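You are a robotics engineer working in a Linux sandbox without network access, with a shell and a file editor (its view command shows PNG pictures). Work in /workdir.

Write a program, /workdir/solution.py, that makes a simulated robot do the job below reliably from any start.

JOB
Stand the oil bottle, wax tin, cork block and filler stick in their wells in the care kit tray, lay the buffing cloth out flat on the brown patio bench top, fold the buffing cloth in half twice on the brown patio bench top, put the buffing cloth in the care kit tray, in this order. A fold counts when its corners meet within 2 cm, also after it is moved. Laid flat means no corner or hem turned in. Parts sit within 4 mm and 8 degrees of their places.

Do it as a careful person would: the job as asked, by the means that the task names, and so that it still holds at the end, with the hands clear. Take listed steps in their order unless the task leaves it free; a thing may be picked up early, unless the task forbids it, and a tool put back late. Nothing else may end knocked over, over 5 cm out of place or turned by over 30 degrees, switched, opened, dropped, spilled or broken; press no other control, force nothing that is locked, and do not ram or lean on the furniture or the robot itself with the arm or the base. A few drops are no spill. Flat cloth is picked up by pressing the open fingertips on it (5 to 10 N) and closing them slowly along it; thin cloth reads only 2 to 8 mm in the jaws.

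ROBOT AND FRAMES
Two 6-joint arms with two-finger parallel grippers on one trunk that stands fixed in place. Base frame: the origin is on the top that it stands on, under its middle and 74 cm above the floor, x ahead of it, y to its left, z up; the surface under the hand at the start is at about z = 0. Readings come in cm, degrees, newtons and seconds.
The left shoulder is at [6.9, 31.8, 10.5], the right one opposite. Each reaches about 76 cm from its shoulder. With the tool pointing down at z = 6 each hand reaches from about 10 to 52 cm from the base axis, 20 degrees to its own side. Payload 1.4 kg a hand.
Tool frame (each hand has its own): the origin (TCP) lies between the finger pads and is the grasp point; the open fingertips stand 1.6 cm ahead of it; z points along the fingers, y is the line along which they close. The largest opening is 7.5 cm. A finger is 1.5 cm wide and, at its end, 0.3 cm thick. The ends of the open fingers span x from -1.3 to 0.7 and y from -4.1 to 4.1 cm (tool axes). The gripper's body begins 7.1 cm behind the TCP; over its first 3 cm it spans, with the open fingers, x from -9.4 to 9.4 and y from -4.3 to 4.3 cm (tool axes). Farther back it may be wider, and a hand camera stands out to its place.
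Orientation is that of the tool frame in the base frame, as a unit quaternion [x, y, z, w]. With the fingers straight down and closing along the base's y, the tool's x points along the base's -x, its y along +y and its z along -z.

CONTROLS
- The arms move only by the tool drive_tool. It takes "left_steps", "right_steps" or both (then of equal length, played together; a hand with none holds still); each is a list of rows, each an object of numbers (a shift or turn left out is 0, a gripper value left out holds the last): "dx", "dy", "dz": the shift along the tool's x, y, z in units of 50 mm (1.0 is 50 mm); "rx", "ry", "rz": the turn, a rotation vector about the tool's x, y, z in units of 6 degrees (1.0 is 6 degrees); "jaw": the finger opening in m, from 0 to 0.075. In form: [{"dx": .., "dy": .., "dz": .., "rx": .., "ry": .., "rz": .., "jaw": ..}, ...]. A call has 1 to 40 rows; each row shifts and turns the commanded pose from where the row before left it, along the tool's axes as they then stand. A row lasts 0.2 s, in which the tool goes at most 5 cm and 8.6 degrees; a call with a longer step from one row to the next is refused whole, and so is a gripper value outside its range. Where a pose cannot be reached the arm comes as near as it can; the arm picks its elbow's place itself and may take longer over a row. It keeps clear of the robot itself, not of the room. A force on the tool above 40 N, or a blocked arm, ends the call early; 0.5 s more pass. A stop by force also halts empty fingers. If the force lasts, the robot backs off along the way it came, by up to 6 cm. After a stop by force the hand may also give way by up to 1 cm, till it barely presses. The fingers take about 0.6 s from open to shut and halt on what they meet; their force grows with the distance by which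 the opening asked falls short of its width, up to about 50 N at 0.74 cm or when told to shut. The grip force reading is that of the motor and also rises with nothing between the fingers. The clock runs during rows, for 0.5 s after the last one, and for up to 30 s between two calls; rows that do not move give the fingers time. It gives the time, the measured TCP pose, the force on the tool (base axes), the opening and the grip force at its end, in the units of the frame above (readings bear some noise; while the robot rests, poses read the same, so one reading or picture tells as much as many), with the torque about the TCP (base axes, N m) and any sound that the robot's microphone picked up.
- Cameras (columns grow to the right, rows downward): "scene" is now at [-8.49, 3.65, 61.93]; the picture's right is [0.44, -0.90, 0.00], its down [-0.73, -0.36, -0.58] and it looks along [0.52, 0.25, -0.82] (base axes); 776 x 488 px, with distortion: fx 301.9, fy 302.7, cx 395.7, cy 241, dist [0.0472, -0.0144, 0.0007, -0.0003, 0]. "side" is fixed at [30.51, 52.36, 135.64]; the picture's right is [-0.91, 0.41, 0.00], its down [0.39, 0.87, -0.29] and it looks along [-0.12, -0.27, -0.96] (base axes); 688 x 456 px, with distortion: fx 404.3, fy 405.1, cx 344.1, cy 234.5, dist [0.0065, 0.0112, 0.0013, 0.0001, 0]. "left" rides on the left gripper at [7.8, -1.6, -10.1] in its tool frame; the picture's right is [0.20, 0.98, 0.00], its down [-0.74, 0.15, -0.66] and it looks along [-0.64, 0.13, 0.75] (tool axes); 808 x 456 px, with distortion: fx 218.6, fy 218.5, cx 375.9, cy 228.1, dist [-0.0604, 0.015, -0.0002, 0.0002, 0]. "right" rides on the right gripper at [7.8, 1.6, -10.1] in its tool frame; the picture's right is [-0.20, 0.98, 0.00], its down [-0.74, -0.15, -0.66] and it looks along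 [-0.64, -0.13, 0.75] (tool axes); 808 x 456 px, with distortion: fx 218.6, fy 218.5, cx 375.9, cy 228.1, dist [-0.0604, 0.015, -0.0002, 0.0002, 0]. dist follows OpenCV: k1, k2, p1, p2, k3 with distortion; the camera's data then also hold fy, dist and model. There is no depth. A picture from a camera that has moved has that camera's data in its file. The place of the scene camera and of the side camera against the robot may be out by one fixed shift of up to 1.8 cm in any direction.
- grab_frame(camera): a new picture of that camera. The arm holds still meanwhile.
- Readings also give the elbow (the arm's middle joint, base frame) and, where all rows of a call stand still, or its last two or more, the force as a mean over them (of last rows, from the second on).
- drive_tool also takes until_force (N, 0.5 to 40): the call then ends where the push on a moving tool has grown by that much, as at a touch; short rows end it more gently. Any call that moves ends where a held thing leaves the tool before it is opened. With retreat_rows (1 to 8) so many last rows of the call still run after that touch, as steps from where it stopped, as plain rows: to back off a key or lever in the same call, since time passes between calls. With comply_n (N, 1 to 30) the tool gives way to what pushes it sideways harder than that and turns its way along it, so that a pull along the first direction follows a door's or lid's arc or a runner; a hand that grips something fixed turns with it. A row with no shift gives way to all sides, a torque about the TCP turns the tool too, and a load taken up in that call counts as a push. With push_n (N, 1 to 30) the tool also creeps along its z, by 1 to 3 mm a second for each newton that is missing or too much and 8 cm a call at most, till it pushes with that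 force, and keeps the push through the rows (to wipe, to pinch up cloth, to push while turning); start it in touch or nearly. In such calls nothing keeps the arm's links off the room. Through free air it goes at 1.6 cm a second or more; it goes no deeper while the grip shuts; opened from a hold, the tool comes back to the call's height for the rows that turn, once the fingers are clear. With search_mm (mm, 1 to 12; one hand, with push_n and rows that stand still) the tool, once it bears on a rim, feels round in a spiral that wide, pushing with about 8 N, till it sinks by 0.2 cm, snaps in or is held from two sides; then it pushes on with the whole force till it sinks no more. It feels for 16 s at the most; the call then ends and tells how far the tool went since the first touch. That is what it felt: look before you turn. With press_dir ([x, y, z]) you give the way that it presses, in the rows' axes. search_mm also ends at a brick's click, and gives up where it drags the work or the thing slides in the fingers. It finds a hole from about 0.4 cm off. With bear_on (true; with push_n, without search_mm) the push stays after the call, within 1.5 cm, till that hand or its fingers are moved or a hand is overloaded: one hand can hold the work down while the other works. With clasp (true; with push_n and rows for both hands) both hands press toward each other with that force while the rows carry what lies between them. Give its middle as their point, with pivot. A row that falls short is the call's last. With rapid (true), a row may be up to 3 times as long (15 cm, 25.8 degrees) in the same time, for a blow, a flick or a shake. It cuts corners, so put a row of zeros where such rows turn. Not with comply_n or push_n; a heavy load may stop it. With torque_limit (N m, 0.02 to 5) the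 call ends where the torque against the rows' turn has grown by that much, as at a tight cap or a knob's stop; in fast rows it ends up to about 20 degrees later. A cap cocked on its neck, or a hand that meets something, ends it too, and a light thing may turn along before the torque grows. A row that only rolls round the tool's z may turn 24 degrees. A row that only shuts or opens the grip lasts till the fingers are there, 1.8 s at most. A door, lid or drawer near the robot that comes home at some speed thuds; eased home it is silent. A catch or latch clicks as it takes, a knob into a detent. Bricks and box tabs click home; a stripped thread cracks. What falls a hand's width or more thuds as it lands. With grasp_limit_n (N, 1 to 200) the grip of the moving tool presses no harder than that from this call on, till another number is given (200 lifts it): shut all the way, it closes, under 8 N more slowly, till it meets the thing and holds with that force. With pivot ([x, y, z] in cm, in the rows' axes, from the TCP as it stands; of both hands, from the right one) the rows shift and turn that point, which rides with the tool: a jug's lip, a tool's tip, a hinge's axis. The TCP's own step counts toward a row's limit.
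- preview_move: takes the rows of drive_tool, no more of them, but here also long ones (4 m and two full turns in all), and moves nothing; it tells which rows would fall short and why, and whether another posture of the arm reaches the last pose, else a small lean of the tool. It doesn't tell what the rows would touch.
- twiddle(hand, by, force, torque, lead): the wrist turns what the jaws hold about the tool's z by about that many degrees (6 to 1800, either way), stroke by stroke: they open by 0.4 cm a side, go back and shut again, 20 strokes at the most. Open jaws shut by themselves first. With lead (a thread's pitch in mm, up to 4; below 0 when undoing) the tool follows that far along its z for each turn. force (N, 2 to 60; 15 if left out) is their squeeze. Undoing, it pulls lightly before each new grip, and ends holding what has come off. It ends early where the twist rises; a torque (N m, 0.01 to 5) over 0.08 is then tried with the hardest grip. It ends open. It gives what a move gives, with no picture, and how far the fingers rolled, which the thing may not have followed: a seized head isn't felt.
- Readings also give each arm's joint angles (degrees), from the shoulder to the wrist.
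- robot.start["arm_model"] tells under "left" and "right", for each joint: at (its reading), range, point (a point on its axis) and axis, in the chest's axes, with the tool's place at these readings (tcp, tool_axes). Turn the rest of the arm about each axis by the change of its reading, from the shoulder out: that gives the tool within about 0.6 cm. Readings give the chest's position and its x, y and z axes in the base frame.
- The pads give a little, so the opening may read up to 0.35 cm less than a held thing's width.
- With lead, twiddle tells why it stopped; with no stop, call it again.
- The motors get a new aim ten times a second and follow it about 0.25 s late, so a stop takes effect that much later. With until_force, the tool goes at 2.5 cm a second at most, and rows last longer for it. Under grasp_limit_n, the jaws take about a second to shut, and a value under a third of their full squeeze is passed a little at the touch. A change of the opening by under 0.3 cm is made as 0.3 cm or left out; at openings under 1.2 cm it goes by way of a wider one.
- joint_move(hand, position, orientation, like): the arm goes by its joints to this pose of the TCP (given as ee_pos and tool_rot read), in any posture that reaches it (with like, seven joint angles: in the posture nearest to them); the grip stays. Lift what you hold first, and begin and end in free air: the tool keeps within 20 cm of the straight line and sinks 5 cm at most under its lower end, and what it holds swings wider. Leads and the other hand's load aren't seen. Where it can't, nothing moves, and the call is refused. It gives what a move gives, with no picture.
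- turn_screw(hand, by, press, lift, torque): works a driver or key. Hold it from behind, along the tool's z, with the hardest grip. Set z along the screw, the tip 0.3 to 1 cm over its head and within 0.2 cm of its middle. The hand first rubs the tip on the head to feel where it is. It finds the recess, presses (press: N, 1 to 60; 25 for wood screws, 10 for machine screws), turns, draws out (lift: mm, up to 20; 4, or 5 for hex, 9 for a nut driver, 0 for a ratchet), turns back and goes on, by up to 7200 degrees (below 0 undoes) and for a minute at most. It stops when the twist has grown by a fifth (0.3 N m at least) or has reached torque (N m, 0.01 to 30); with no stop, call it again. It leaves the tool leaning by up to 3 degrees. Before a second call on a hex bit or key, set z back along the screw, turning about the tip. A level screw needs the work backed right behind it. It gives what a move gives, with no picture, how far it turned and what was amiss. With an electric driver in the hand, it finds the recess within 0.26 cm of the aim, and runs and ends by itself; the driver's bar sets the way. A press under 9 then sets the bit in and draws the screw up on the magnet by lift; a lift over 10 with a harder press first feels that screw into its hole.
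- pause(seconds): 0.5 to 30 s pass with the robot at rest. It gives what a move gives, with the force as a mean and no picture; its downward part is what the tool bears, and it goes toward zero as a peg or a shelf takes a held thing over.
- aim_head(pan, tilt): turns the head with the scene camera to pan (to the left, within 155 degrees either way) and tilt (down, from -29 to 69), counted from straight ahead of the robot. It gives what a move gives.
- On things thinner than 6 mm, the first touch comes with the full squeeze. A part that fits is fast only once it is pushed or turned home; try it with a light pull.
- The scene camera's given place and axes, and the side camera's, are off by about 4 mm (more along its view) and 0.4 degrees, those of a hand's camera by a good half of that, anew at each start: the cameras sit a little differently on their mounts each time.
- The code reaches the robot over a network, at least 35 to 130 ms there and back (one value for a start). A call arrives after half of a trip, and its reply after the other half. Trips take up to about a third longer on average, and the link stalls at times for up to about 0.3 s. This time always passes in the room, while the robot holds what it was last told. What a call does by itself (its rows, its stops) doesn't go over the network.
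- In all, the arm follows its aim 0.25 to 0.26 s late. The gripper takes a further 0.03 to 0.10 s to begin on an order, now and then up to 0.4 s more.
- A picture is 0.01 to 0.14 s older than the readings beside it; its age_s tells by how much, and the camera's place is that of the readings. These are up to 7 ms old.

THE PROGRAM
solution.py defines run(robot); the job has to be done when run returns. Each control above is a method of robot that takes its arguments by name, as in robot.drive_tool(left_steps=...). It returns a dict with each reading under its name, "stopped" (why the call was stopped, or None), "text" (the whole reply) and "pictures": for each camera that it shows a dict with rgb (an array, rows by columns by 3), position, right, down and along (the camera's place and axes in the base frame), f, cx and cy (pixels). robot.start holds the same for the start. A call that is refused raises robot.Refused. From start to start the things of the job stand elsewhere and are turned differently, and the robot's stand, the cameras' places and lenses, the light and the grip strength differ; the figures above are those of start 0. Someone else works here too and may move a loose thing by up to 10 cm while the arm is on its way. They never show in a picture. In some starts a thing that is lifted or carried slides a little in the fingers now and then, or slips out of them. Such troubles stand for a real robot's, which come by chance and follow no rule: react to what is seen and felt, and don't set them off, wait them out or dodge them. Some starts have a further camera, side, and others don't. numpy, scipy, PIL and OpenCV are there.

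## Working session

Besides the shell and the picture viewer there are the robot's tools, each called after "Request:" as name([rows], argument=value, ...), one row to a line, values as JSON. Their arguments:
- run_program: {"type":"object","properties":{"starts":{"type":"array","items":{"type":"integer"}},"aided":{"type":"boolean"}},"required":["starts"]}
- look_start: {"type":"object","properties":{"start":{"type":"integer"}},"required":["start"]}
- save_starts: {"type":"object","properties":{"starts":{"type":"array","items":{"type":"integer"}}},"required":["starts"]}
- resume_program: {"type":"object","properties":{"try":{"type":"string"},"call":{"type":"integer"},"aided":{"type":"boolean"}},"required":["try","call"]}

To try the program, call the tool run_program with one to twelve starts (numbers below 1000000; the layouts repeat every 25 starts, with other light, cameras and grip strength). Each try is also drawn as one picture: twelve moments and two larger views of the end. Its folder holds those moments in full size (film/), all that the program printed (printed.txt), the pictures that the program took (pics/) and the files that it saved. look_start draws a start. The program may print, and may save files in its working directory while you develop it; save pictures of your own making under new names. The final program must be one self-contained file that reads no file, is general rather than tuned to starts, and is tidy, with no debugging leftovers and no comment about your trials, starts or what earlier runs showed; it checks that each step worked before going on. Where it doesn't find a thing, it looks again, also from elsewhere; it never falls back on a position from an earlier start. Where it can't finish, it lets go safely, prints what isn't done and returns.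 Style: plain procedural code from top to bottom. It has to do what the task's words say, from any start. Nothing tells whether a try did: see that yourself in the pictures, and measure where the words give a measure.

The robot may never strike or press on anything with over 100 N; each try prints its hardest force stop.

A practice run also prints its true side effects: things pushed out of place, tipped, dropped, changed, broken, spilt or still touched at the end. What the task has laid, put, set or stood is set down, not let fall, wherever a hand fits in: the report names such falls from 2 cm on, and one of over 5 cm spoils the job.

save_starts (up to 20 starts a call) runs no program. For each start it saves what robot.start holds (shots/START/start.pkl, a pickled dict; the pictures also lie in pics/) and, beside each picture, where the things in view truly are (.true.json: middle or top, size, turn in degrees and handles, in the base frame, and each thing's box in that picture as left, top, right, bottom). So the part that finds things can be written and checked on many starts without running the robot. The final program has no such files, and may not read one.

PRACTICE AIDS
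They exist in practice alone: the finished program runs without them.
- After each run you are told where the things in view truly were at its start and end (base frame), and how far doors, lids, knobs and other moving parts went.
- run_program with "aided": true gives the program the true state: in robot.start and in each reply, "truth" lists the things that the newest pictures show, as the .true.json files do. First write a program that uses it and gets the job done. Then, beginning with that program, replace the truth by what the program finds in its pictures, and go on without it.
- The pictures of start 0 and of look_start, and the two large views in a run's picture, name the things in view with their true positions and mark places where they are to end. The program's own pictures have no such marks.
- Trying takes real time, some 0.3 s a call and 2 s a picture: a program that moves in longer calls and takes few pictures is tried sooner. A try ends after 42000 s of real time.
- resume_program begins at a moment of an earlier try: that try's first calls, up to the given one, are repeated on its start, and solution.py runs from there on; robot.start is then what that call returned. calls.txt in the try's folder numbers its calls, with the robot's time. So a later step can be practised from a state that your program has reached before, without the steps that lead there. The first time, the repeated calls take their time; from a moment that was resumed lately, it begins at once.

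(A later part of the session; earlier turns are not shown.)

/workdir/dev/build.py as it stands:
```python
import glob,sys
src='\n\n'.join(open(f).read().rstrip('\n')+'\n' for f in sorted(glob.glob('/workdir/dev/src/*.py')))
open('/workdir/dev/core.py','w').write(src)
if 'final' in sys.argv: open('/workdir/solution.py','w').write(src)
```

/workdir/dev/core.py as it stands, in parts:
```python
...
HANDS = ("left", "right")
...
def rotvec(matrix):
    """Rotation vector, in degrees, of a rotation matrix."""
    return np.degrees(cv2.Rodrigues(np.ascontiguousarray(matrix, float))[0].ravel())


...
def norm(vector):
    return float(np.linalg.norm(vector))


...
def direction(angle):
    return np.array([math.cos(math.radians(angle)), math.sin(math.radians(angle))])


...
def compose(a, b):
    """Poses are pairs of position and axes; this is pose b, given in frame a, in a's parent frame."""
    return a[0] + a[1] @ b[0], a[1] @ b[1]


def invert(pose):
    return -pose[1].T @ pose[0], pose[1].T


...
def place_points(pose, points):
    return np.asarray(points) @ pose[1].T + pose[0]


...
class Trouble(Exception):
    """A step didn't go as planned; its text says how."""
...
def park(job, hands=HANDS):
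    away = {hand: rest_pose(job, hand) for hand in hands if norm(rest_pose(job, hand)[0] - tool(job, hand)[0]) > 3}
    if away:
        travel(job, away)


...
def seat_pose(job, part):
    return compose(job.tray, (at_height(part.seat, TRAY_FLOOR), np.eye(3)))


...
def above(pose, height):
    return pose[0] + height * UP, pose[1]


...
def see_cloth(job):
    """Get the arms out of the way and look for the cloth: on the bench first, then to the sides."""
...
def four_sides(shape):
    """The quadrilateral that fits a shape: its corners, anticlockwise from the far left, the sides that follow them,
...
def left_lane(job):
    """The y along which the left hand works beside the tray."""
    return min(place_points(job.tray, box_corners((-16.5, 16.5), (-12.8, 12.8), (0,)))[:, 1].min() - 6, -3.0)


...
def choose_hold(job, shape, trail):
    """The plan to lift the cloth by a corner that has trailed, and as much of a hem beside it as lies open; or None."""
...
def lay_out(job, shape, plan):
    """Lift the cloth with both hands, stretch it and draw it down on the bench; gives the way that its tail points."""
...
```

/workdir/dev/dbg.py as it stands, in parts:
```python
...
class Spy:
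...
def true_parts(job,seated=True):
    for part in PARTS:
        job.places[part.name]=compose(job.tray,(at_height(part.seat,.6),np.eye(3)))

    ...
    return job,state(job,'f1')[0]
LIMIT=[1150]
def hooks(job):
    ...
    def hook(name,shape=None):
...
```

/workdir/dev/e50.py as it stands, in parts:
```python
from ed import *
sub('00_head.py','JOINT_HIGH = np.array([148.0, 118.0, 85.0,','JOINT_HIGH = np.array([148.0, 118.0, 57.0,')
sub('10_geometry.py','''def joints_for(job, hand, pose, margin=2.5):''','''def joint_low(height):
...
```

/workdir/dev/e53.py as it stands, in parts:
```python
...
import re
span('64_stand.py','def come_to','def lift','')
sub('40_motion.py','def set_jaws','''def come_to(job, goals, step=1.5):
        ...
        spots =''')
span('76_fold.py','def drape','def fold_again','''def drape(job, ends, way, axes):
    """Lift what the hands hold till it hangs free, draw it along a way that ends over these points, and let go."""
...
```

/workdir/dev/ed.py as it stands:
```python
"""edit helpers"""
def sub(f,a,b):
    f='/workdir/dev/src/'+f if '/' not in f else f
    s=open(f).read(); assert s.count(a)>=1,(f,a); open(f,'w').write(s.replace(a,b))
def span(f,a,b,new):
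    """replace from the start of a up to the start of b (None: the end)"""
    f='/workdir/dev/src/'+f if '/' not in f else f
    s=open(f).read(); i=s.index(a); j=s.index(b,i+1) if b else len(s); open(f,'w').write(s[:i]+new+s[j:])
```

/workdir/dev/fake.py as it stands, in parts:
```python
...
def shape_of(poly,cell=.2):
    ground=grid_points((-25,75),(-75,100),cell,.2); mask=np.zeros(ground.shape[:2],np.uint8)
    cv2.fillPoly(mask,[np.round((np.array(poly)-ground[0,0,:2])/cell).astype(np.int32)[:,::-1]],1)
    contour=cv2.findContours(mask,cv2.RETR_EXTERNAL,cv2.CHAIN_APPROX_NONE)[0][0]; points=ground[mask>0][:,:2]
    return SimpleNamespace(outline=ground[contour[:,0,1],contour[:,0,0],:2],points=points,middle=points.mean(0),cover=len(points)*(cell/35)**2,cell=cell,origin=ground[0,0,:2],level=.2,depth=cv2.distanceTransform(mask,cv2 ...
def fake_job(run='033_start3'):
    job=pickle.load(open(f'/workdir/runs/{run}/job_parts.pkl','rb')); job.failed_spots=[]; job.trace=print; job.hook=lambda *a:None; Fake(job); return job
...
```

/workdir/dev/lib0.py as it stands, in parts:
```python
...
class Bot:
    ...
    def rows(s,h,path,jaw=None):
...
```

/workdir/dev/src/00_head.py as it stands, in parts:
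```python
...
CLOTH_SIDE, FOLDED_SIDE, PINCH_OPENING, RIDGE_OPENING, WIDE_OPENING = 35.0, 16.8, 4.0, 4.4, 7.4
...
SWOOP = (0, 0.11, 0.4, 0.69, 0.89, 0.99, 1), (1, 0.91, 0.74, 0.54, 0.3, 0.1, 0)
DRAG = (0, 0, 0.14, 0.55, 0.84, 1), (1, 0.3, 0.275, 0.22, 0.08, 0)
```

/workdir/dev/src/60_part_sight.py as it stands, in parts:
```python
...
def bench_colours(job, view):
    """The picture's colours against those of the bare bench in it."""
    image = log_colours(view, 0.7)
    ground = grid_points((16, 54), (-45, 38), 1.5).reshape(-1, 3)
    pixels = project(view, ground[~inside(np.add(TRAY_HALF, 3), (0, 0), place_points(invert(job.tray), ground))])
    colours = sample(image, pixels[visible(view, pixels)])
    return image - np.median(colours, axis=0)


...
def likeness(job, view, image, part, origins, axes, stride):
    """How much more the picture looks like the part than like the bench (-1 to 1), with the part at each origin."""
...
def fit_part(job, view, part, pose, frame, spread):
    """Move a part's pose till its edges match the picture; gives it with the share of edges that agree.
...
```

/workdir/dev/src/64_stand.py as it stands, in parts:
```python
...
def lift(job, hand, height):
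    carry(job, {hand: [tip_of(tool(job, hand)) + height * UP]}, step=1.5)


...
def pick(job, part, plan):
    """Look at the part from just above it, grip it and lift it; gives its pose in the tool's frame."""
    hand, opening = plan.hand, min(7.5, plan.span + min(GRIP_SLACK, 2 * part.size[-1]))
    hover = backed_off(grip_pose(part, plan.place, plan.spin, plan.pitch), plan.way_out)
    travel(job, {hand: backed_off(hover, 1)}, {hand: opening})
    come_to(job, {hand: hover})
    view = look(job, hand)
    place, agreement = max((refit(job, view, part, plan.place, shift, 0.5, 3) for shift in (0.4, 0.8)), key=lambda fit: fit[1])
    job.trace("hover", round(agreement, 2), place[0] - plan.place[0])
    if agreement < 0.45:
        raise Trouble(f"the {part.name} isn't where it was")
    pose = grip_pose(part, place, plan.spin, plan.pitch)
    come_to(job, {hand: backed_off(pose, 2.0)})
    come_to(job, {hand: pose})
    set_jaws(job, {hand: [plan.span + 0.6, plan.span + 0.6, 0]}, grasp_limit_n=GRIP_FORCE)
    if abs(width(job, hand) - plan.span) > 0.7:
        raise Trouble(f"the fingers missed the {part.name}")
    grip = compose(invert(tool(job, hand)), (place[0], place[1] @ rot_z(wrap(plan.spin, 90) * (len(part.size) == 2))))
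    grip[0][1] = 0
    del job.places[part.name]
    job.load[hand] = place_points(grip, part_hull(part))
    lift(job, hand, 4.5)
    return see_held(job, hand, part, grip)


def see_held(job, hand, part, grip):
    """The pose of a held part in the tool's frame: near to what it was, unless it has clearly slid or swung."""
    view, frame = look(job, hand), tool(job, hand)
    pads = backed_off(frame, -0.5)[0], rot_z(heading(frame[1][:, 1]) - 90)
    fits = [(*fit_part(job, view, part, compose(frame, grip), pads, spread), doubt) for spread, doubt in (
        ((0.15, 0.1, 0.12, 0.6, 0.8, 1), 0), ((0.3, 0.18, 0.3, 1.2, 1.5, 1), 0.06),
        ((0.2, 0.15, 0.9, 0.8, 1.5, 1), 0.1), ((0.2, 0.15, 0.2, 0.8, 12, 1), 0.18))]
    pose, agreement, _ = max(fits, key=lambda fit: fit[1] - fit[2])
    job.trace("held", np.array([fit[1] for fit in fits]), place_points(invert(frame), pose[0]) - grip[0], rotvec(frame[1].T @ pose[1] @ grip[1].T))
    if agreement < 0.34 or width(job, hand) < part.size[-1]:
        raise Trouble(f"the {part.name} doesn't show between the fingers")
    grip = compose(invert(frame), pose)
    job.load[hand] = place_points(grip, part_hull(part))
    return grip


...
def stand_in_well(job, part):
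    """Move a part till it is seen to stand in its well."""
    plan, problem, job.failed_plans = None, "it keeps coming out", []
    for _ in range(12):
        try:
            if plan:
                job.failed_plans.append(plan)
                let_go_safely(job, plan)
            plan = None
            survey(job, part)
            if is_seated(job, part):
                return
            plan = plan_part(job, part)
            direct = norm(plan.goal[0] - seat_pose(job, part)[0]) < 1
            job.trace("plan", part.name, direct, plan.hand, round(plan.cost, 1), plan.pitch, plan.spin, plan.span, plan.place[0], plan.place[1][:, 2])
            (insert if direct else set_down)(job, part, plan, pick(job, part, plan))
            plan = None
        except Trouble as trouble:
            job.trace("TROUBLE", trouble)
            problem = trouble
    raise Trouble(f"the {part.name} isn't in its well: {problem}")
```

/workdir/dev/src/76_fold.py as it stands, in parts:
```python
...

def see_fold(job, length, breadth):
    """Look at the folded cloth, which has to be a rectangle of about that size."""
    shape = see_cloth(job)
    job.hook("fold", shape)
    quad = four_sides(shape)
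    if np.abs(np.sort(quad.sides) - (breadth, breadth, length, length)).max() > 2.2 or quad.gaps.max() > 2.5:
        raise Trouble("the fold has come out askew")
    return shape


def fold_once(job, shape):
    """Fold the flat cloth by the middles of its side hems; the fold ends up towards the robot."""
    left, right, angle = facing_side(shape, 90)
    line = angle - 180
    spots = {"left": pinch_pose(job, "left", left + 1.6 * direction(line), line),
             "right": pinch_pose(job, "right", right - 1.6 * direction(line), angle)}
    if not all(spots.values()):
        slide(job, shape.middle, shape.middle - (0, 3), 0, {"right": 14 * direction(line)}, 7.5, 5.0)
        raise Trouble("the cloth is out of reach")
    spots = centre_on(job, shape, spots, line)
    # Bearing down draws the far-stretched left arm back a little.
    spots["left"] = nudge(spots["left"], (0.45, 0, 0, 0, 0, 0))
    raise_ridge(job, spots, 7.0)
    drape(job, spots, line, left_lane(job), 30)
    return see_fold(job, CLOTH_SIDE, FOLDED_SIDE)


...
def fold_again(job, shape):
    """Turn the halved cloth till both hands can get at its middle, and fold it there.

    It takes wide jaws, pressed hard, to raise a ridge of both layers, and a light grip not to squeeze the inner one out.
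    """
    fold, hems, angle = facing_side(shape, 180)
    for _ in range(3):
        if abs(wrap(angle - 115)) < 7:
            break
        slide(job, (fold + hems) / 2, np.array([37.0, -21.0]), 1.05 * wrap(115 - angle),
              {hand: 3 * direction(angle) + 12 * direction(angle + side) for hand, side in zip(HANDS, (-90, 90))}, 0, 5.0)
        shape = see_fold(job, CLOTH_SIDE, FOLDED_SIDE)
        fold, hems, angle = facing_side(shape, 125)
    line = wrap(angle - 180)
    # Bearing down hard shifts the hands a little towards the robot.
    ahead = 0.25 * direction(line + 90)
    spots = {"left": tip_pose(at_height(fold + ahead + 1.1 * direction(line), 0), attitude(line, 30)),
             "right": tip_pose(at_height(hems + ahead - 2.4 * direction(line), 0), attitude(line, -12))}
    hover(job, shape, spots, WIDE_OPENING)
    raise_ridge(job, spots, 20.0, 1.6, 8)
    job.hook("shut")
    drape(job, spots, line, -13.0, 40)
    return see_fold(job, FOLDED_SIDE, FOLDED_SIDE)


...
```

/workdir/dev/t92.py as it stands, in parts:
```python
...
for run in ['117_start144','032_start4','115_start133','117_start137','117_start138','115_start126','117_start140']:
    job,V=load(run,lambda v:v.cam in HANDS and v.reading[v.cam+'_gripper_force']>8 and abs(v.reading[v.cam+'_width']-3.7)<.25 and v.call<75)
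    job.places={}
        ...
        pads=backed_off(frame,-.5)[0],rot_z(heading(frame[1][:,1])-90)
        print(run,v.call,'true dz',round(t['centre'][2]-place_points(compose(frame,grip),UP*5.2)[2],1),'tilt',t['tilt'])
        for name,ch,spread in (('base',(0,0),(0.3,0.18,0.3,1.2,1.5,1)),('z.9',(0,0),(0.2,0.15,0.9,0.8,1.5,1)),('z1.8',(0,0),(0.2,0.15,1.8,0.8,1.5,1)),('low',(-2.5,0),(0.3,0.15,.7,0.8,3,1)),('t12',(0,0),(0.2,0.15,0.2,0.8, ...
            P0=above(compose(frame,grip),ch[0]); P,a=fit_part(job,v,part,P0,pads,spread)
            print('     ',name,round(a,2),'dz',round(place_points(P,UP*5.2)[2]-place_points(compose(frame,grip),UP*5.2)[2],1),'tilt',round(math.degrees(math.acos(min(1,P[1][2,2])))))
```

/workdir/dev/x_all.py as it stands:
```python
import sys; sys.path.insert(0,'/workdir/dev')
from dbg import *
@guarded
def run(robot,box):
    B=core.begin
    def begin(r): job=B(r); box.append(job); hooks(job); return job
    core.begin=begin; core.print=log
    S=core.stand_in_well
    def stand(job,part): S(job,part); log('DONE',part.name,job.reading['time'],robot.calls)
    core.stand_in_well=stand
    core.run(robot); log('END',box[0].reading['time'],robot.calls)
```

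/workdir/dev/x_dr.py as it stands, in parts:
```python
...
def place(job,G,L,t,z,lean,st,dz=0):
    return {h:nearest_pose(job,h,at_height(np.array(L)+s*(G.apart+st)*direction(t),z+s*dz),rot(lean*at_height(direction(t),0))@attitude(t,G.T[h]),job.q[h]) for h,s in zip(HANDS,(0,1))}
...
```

```bash
cd /workdir/dev; sed -i "s/and v.call<75/and getattr(v,'call',0)<75/; s/print(run,v.call,/print(run,/; s/for name,ch,spread in .*/img=bench_colours(job,v)\n        for name,ch,spread in (('base',(0,0),(0.3,0.18,0.3,1.2,1.5,1)),('z.9',(0,0),(0.2,0.15,0.9,0.8,1.5,1)),('low',(-2.5,0),(0.3,0.15,.7,0.8,3,1)),('t12',(0,0),(0.2,0.15,0.2,0.8,12,1))):/; s/round(a,2),'dz'/round(a,2),round(likeness(job,v,img,part,P[0][None],P[1],1)[0],2),'dz'/" t92.py; python3 t92.py | paste - - - - - | sed 's/  */ /g'; grep -h -A2 "plan oil" ../runs/11[57]*/log.txt | grep held | cut -c1-70
```

```text
117_start144 true dz -3.1 tilt 1	 base 0.46 0.12 dz -0.0 tilt 1	 z.9 0.55 0.18 dz -1.2 tilt 1	 low 0.58 0.31 dz -3.3 tilt 2	 t12 0.46 0.04 dz 0.6 tilt 17
117_start144 true dz -2.8 tilt 36	 base 0.3 -0.08 dz -0.4 tilt 1	 z.9 0.38 -0.03 dz -1.4 tilt 2	 low 0.32 0.08 dz -3.3 tilt 2	 t12 0.61 -0.06 dz 0.5 tilt 19
032_start4 true dz -1.8 tilt 0	 base 0.45 0.22 dz -0.5 tilt 1	 z.9 0.53 0.25 dz -1.5 tilt 1	 low 0.61 0.24 dz -1.8 tilt 1	 t12 0.53 0.11 dz 0.5 tilt 15
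032_start4 true dz -2.0 tilt 14	 base 0.34 0.18 dz -0.5 tilt 14	 z.9 0.52 0.2 dz -1.6 tilt 14	 low 0.56 0.23 dz -1.6 tilt 18	 t12 0.53 0.09 dz 0.5 tilt 1
115_start133 true dz -0.0 tilt 1	 base 0.62 0.26 dz -0.0 tilt 1	 z.9 0.59 0.26 dz -0.0 tilt 1	 low 0.43 0.04 dz -3.0 tilt 1	 t12 0.59 0.25 dz -0.0 tilt 1
115_start133 true dz -0.5 tilt 1	 base 0.52 0.23 dz -0.6 tilt 0	 z.9 0.54 0.23 dz -0.6 tilt 0	 low 0.43 0.07 dz -3.7 tilt 2	 t12 0.42 0.23 dz -0.4 tilt 2
117_start137 true dz 0.2 tilt 0	 base 0.69 0.13 dz 0.0 tilt 1	 z.9 0.64 0.14 dz 0.0 tilt 1	 low 0.46 0.03 dz -3.3 tilt 0	 t12 0.6 0.1 dz 0.0 tilt 3
117_start137 true dz -0.2 tilt 1	 base 0.67 0.1 dz 0.0 tilt 2	 z.9 0.64 0.12 dz 0.0 tilt 2	 low 0.49 0.08 dz -3.3 tilt 2	 t12 0.71 0.11 dz -0.0 tilt 5
117_start138 true dz 0.5 tilt 0	 base 0.71 0.15 dz 0.4 tilt 1	 z.9 0.64 0.15 dz 0.4 tilt 1	 low 0.4 0.04 dz -3.4 tilt 5	 t12 0.67 0.14 dz 0.3 tilt 2
117_start138 true dz 0.3 tilt 1	 base 0.67 0.12 dz 0.4 tilt 1	 z.9 0.61 0.12 dz 0.4 tilt 1	 low 0.42 0.05 dz -2.9 tilt 5	 t12 0.71 0.1 dz 0.3 tilt 4
115_start126 true dz -0.3 tilt 1	 base 0.69 0.12 dz -0.1 tilt 1	 z.9 0.72 0.13 dz -0.1 tilt 1	 low 0.54 0.02 dz -3.1 tilt 0	 t12 0.77 0.12 dz -0.1 tilt 2
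115_start126 true dz -0.2 tilt 1	 base 0.77 0.11 dz -0.1 tilt 0	 z.9 0.72 0.1 dz -0.1 tilt 1	 low 0.58 0.06 dz -3.1 tilt 3	 t12 0.74 0.1 dz -0.1 tilt 2
117_start140 true dz 0.2 tilt 0	 base 0.63 0.14 dz 0.3 tilt 1	 z.9 0.67 0.16 dz 0.3 tilt 1	 low 0.54 0.03 dz -2.7 tilt 3	 t12 0.61 0.15 dz 0.2 tilt 1
117_start140 true dz 0.2 tilt 1	 base 0.64 0.13 dz 0.3 tilt 1	 z.9 0.6 0.13 dz 0.3 tilt 1	 low 0.47 0.05 dz -2.6 tilt 4	 t12 0.52 0.12 dz 0.2 tilt 1
held [0.36 0.67 0.58 0.65] [-0.37  0.2  -0.17] [ 0.29  0.44 -0.13]
held [0.69 0.76 0.76 0.81] [-0.06  0.09 -0.21] [ 0.35  0.66 -0.27]
held [0.54 0.76 0.69 0.68] [-0.23  0.1  -0.37] [ 0.44  0.3  -0.2 ]
held [0.57 0.71 0.7  0.72] [-0.1   0.03 -0.27] [ 0.23  0.52 -0.09]
held [0.29 0.69 0.68 0.72] [ 0.02 -0.32 -0.43] [-0.15  1.2   0.14]
held [0.45 0.56 0.5  0.52] [-0.36  0.16 -0.32] [ 0.37  0.45 -0.11]
held [0.49 0.58 0.59 0.74] [ 0.11  0.22 -0.05] [ 0.32  2.14 -0.11]
held [0.57 0.61 0.54 0.61] [-0.16  0.08 -0.17] [-0.05  0.37 -0.03]
held [0.47 0.61 0.53 0.55] [-0.11  0.09  0.07] [ 0.54  0.78 -0.13]
held [0.42 0.52 0.61 0.46] [0.76 0.09 2.55] [ 0.61 -0.47 -0.26]
held [0.28 0.6  0.55 0.57] [ 0.22  0.27 -0.26] [ 0.64  0.98 -0.19]
held [0.51 0.63 0.61 0.61] [-0.16 -0.14 -0.18] [ 0.35  0.98 -0.11]
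held [0.62 0.65 0.65 0.69] [-0.15 -0.08 -0.21] [ 0.13  0.18 -0.07]
held [0.58 0.7  0.62 0.71] [-0.03  0.16 -0.3 ] [ 0.65  0.78 -0.28]
held [0.5  0.43 0.49 0.45] [-0.14  0.14 -0.18] [-0.32  0.33  0.02]
held [0.55 0.59 0.63 0.71] [-0.15  0.15 -0.28] [-0.16  0.67 -0.03]
held [0.46 0.72 0.66 0.72] [-0.11  0.08 -0.32] [ 0.55  0.95 -0.38]
held [0.57 0.56 0.52 0.58] [-0.23  0.07  0.07] [ 0.04 -0.69 -0.07]
held [0.51 0.64 0.64 0.71] [ 0.22  0.2  -0.23] [ 0.1   0.51 -0.05]
held [0.31 0.5  0.54 0.48] [-0.36  0.26 -0.45] [-0.86  0.11  0.15]
held [0.49 0.63 0.69 0.76] [ 0.27  0.15 -0.05] [ 0.11  1.65 -0.08]
held [0.47 0.66 0.55 0.66] [-0.37  0.15 -0.21] [ 0.25  0.42 -0.11]
held [0.39 0.71 0.67 0.59] [-0.26  0.09 -0.27] [ 0.49  0.61 -0.2 ]
held [0.43 0.68 0.65 0.69] [-0.01  0.31 -0.1 ] [ 0.33  0.15 -0.19]
```

```bash
cd /workdir/dev; python3 - <<'E'
from ed import *
span('64_stand.py','    fits = [(*fit_part(job, view, part, compose(frame, grip), pads, spread), doubt)','    if agreement < 0.34','''    colours, fits = bench_colours(job, view), []
    for drop, spread, doubt in ((0, (0.15, 0.1, 0.12, 0.6, 0.8, 1), 0), (0, (0.3, 0.18, 0.3, 1.2, 1.5, 1), 0.06),
                                (0, (0.2, 0.15, 0.9, 0.8, 1.5, 1), 0.1), (0, (0.2, 0.15, 0.2, 0.8, 12, 1), 0.18),
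                                (part.height / 4, (0.3, 0.15, 0.7, 0.8, 3, 1), 0.12)):
        pose, agreement = fit_part(job, view, part, above(compose(frame, grip), -drop), pads, spread)
        fits.append((pose, agreement, agreement + likeness(job, view, colours, part, pose[0][None], pose[1], 1)[0] - doubt))
    pose, agreement, _ = max(fits, key=lambda fit: fit[2])
    job.trace("held", np.array([fit[2] for fit in fits]), place_points(invert(frame), pose[0]) - grip[0], rotvec(frame[1].T @ pose[1] @ grip[1].T))
''')
sub('64_stand.py','''    lift(job, hand, 4.5)
    return see_held(job, hand, part, grip)
''','''    lift(job, hand, 4.5)
    held = see_held(job, hand, part, grip)
    if (held[0] - grip[0])[2] > 1.3 and place[1][2, 2] > 0.99:
        plan.goal, plan.goal_axes = place, pose[1]
    return held
''')
sub('64_stand.py','''    """Look at the part from just above it, grip it and lift it; gives its pose in the tool's frame."""''','''    """Look at the part from just above it, grip it and lift it; gives its pose in the tool's frame.

    One that slides far down in the fingers could swing: the plan then is to put it back.
    """''')
span('64_stand.py','            direct = norm(plan.goal[0]','            plan = None\n        except','''            job.trace("plan", part.name, plan.goal[0], plan.hand, round(plan.cost, 1), plan.pitch, plan.spin, plan.span, plan.place[0], plan.place[1][:, 2])
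            grip = pick(job, part, plan)
            (insert if norm(plan.goal[0] - seat_pose(job, part)[0]) < 1 else set_down)(job, part, plan, grip)
''')
sub('60_part_sight.py','return image - np.median(colours, axis=0)','return image - np.median(colours if len(colours) else image.reshape(-1, 3), axis=0)')
E
python3 build.py; cat > t93.py <<'E'
from fake import *
import traceback
def rect(c,a,l,b): return [np.array(c)+sx*b/2*direction(a)+sy*l/2*direction(a+90) for sx,sy in ((1,1),(-1,1),(-1,-1),(1,-1))]
for tray in ((27.5,12),(32.5,12),(32.5,22)):
    job=fake_job(); job.aim={h:np.zeros(3) for h in HANDS}; job.edge=tray[0]+29; job.robot.Refused=KeyError; job.tray=(np.array([*tray,0.]),np.eye(3)); true_parts(job); job.trace=lambda *a:None; dbg.log=lambda *a:None
    lane=left_lane(job); print('TRAY',tray,lane); f=job.robot
    core.width=lambda job,h:max(.4,job.reading[h+'_width'])
    def rep(n):
        R=np.concatenate(f.rows); print(' ',n,'calls',len(f.rows),'t',round(f.t),'gap',R[:,6].min().round(1),'clear',R[:,7:9].min(0).round(1),'tilt',R[:,9:].max(0).round(),R[R[:,7].argmin(),:3],R[R[:,8].argmin(),3:6]); 
        if tray==(32.5,12): print(max(f.rows[-5:],key=len).round(1))
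        f.rows.clear()
    for L in (35,28):
      try:
        flat=shape_of(rect((34,lane-15.5),3,L,33)); park(job); plan=choose_hold(job,flat,np.array([-1.,0])); print(plan.outward,np.round(plan.ends)); lay_out(job,flat,plan); rep('lay')
      except Exception: print(traceback.format_exc()[-700:])
E
python3 t93.py
```

```text
TRAY (27.5, 12) -6.800000000000001
False [[ 17.  -6.]
 [ 18. -41.]]
  lay calls 12 t 31 gap 12.2 clear [1.1 1.5] tilt [81. 65.] [21.55 -5.34 -0.65] [ 19.4 -37.4   1.2]
False [[50. -7.]
 [17. -9.]]
  lay calls 13 t 70 gap 5.6 clear [-0.4  2. ] tilt [74. 64.] [45.53 -8.33 -4.12] [ 21.5  -32.58   1.5 ]
TRAY (32.5, 12) -6.800000000000001
False [[ 17.  -6.]
 [ 18. -41.]]
  lay calls 12 t 32 gap 12.2 clear [0.9 1.5] tilt [90. 72.] [51.56 -6.8   9.37] [ 19.4 -37.4   1.2]
[[ 18.8  -8.4  13.4  21.  -37.5  13.4  14.2   9.    5.8   7.6   7.8]
 [ 20.2  -8.5  14.3  22.4 -37.5  14.3  15.    9.8   6.3   9.5   8.7]
 [ 22.3  -8.5  15.6  24.3 -37.4  15.6  16.2  11.    7.1  12.2  10.4]
 [ 24.3  -8.3  16.8  26.2 -37.2  16.8  17.   12.3   8.1  15.   12.5]
 [ 26.4  -8.2  18.1  28.2 -37.1  18.1  17.7  13.7   9.3  17.9  14.7]
 [ 28.4  -8.3  19.4  30.2 -37.   19.4  18.1  15.2  10.7  21.1  17. ]
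 [ 30.5  -8.2  20.7  32.1 -36.9  20.7  18.6  16.6  12.2  24.2  19.3]
 [ 32.6  -7.9  22.   34.1 -36.7  22.   19.2  16.6  13.7  27.3  21.7]
 [ 34.6  -7.9  23.2  36.1 -36.6  23.3  19.6  16.4  15.3  31.3  24.3]
 [ 36.7  -8.   24.4  38.1 -36.5  24.6  19.9  16.5  17.   35.5  27. ]
 [ 38.8  -7.8  25.7  40.  -36.4  25.9  20.2  17.   18.7  39.8  29.6]
 [ 40.9  -7.6  27.1  42.  -36.2  27.1  20.6  17.6  20.3  44.   32.3]
 [ 43.2  -7.7  28.   44.2 -36.1  28.2  20.7  18.   22.2  48.1  35.1]
 [ 45.5  -7.6  28.9  46.4 -36.   29.2  20.8  18.8  24.   52.2  37.9]
 [ 47.7  -7.4  30.   48.4 -35.8  30.   20.9  19.6  25.5  56.4  40.6]
 [ 50.   -7.4  30.9  50.7 -35.7  30.8  21.4  19.8  26.7  60.8  45. ]
 [ 52.3  -7.4  31.8  52.9 -35.6  31.7  21.5  20.   28.1  65.3  49.6]
 [ 54.5  -7.2  32.8  55.  -35.5  32.8  21.6  20.2  29.6  69.8  54.3]
 [ 56.8  -7.1  33.8  57.1 -35.3  33.7  21.6  19.9  30.3  74.6  58.9]
 [ 59.1  -7.2  34.7  59.3 -35.2  34.6  21.6  19.7  30.2  79.9  63.3]
 [ 61.2  -7.   35.6  61.3 -35.1  35.5  21.7  19.4  30.1  85.1  67.7]
 [ 62.4  -6.9  36.2  62.4 -35.   36.1  21.8  19.3  30.1  88.2  70.4]
 [ 62.9  -6.8  36.5  63.  -35.   36.5  21.9  19.3  30.1  89.8  71.8]]
False [[50. -7.]
 [17. -9.]]
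  lay calls 13 t 72 gap 6.1 clear [-0.4  2. ] tilt [83. 71.] [45.53 -8.32 -4.12] [ 21.5  -32.58   0.3 ]
[[ 46.8  -9.1  13.4  20.3 -11.8  13.4   6.6   8.4   8.5  37.1   4.1]
 [ 47.3  -9.1  14.1  21.5 -12.1  14.2   7.    8.7   9.8  38.6   5.6]
 [ 47.9  -9.   15.3  23.3 -12.8  15.4   7.9   9.3  11.6  40.7   7.8]
 [ 48.6  -8.9  16.4  25.1 -13.8  16.5   8.8   9.9  13.1  42.9  10. ]
 [ 49.3  -8.8  17.6  26.8 -15.1  17.6   9.2  10.6  14.3  45.   12.2]
 [ 50.   -8.7  18.8  28.7 -15.8  18.9   8.5  11.5  15.7  47.2  14.4]
 [ 50.7  -8.6  20.   30.7 -16.6  20.1   8.2  12.2  16.9  49.4  16.7]
 [ 51.4  -8.5  21.2  32.5 -17.7  21.3   8.1  12.9  18.2  51.7  19. ]
 [ 52.1  -8.4  22.5  34.4 -18.8  22.5   8.4  13.6  19.6  53.9  21.3]
 [ 52.9  -8.3  23.7  36.4 -19.6  23.8   8.4  14.3  21.3  56.2  23.8]
 [ 53.6  -8.2  24.9  38.3 -20.5  25.    8.6  15.1  23.   58.5  26.4]
 [ 54.3  -8.1  26.1  40.2 -21.5  26.2   9.2  15.9  24.   60.8  29. ]
 [ 55.   -7.9  27.3  42.1 -22.6  27.3   9.8  16.5  24.6  62.9  31.6]
 [ 55.8  -7.9  28.1  44.2 -23.5  28.3  10.3  17.   25.4  64.7  34.1]
 [ 56.6  -7.7  29.   46.2 -24.5  29.2  11.1  17.5  26.2  66.5  36.7]
 [ 57.3  -7.6  29.9  48.1 -25.5  30.   12.   18.1  27.   68.4  39.4]
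 [ 58.   -7.5  30.6  49.8 -26.4  30.5  12.2  18.5  27.3  69.9  42.5]
 [ 58.6  -7.5  31.3  51.4 -27.1  31.   12.2  19.   27.8  71.3  45.8]
 [ 59.2  -7.4  32.   53.  -27.9  31.7  12.6  19.4  28.5  72.7  49.2]
 [ 59.7  -7.3  32.7  54.5 -28.6  32.5  13.1  19.9  29.5  74.1  52.7]
 [ 60.3  -7.2  33.4  55.9 -29.4  33.3  13.7  20.5  30.6  75.6  56.2]
 [ 60.9  -7.2  34.   57.5 -30.1  33.8  14.6  20.8  30.4  77.   59.1]
 [ 61.4  -7.1  34.6  59.  -30.9  34.4  14.3  21.2  30.2  78.5  62.1]
 [ 62.   -7.   35.2  60.5 -31.6  35.   13.9  21.6  30.2  80.   65.1]
 [ 62.5  -6.9  35.9  61.8 -32.3  35.8  13.6  21.9  30.3  81.6  68.1]
 [ 62.8  -6.8  36.3  62.6 -32.7  36.2  13.4  22.1  30.5  82.5  69.9]
 [ 63.   -6.8  36.5  63.  -32.9  36.5  13.3  22.3  30.6  82.9  70.8]]
TRAY (32.5, 22) -3.0
False [[ 17.  -2.]
 [ 18. -37.]]
  lay calls 12 t 31 gap 14.0 clear [3.  1.3] tilt [86. 71.] [18.15 -4.29 -1.53] [ 19.4 -33.6   1.2]
False [[50. -4.]
 [17. -5.]]
  lay calls 13 t 70 gap 8.5 clear [0.  1.8] tilt [86. 71.] [44.95 -3.33 -3.27] [ 21.5  -28.09   1.5 ]
```

```bash
cd /workdir/dev; python3 - <<'E'
from ed import *
sub('00_head.py','(1, 0.3, 0.275, 0.22, 0.08, 0)','(1, 0.33, 0.32, 0.26, 0.08, 0)')
span('76_fold.py','def see_fold(','def fold_once','''def see_fold(job, length, excess=2.2, gap=2.5):
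    """Look at the folded cloth, which has to be a rectangle of that length, without layers that stand out."""
    shape = see_cloth(job)
    job.hook("fold", shape)
    quad = four_sides(shape)
    off = np.sort(quad.sides) - (FOLDED_SIDE, FOLDED_SIDE, length, length)
    if off.min() < -3 or off.max() > excess or quad.gaps.max() > gap:
        raise Trouble("the fold has come out askew")
    return shape


''')
sub('76_fold.py','see_fold(job, CLOTH_SIDE, FOLDED_SIDE)','see_fold(job, CLOTH_SIDE)')
sub('76_fold.py','see_fold(job, FOLDED_SIDE, FOLDED_SIDE)','see_fold(job, FOLDED_SIDE, 2.1, 1.0)')
E
python3 build.py; python3 t93.py | grep lay; sed -i 's/LIMIT=\[1150\]/LIMIT=[1100]/' dbg.py; cp x_all.py ../solution.py
```

```text
  lay calls 12 t 32 gap 12.2 clear [1.1 1.5] tilt [81. 65.] [21.55 -5.34 -0.65] [ 19.4 -37.4   1.2]
  lay calls 13 t 71 gap 5.6 clear [-0.4  2. ] tilt [74. 64.] [45.53 -8.33 -4.12] [ 21.5  -32.58   0.8 ]
  lay calls 12 t 32 gap 12.2 clear [1.1 1.5] tilt [90. 72.] [21.55 -5.34 -0.65] [ 19.4 -37.4   1.2]
  lay calls 13 t 72 gap 6.1 clear [-0.4  2. ] tilt [83. 71.] [45.53 -8.32 -4.12] [ 21.5  -32.58   0.8 ]
  lay calls 12 t 31 gap 14.0 clear [3.  1.3] tilt [86. 71.] [18.15 -4.29 -1.53] [ 19.4 -33.6   1.2]
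  lay calls 13 t 69 gap 8.5 clear [0.  1.8] tilt [86. 71.] [44.95 -3.33 -3.27] [ 21.5  -28.09   1.5 ]
```

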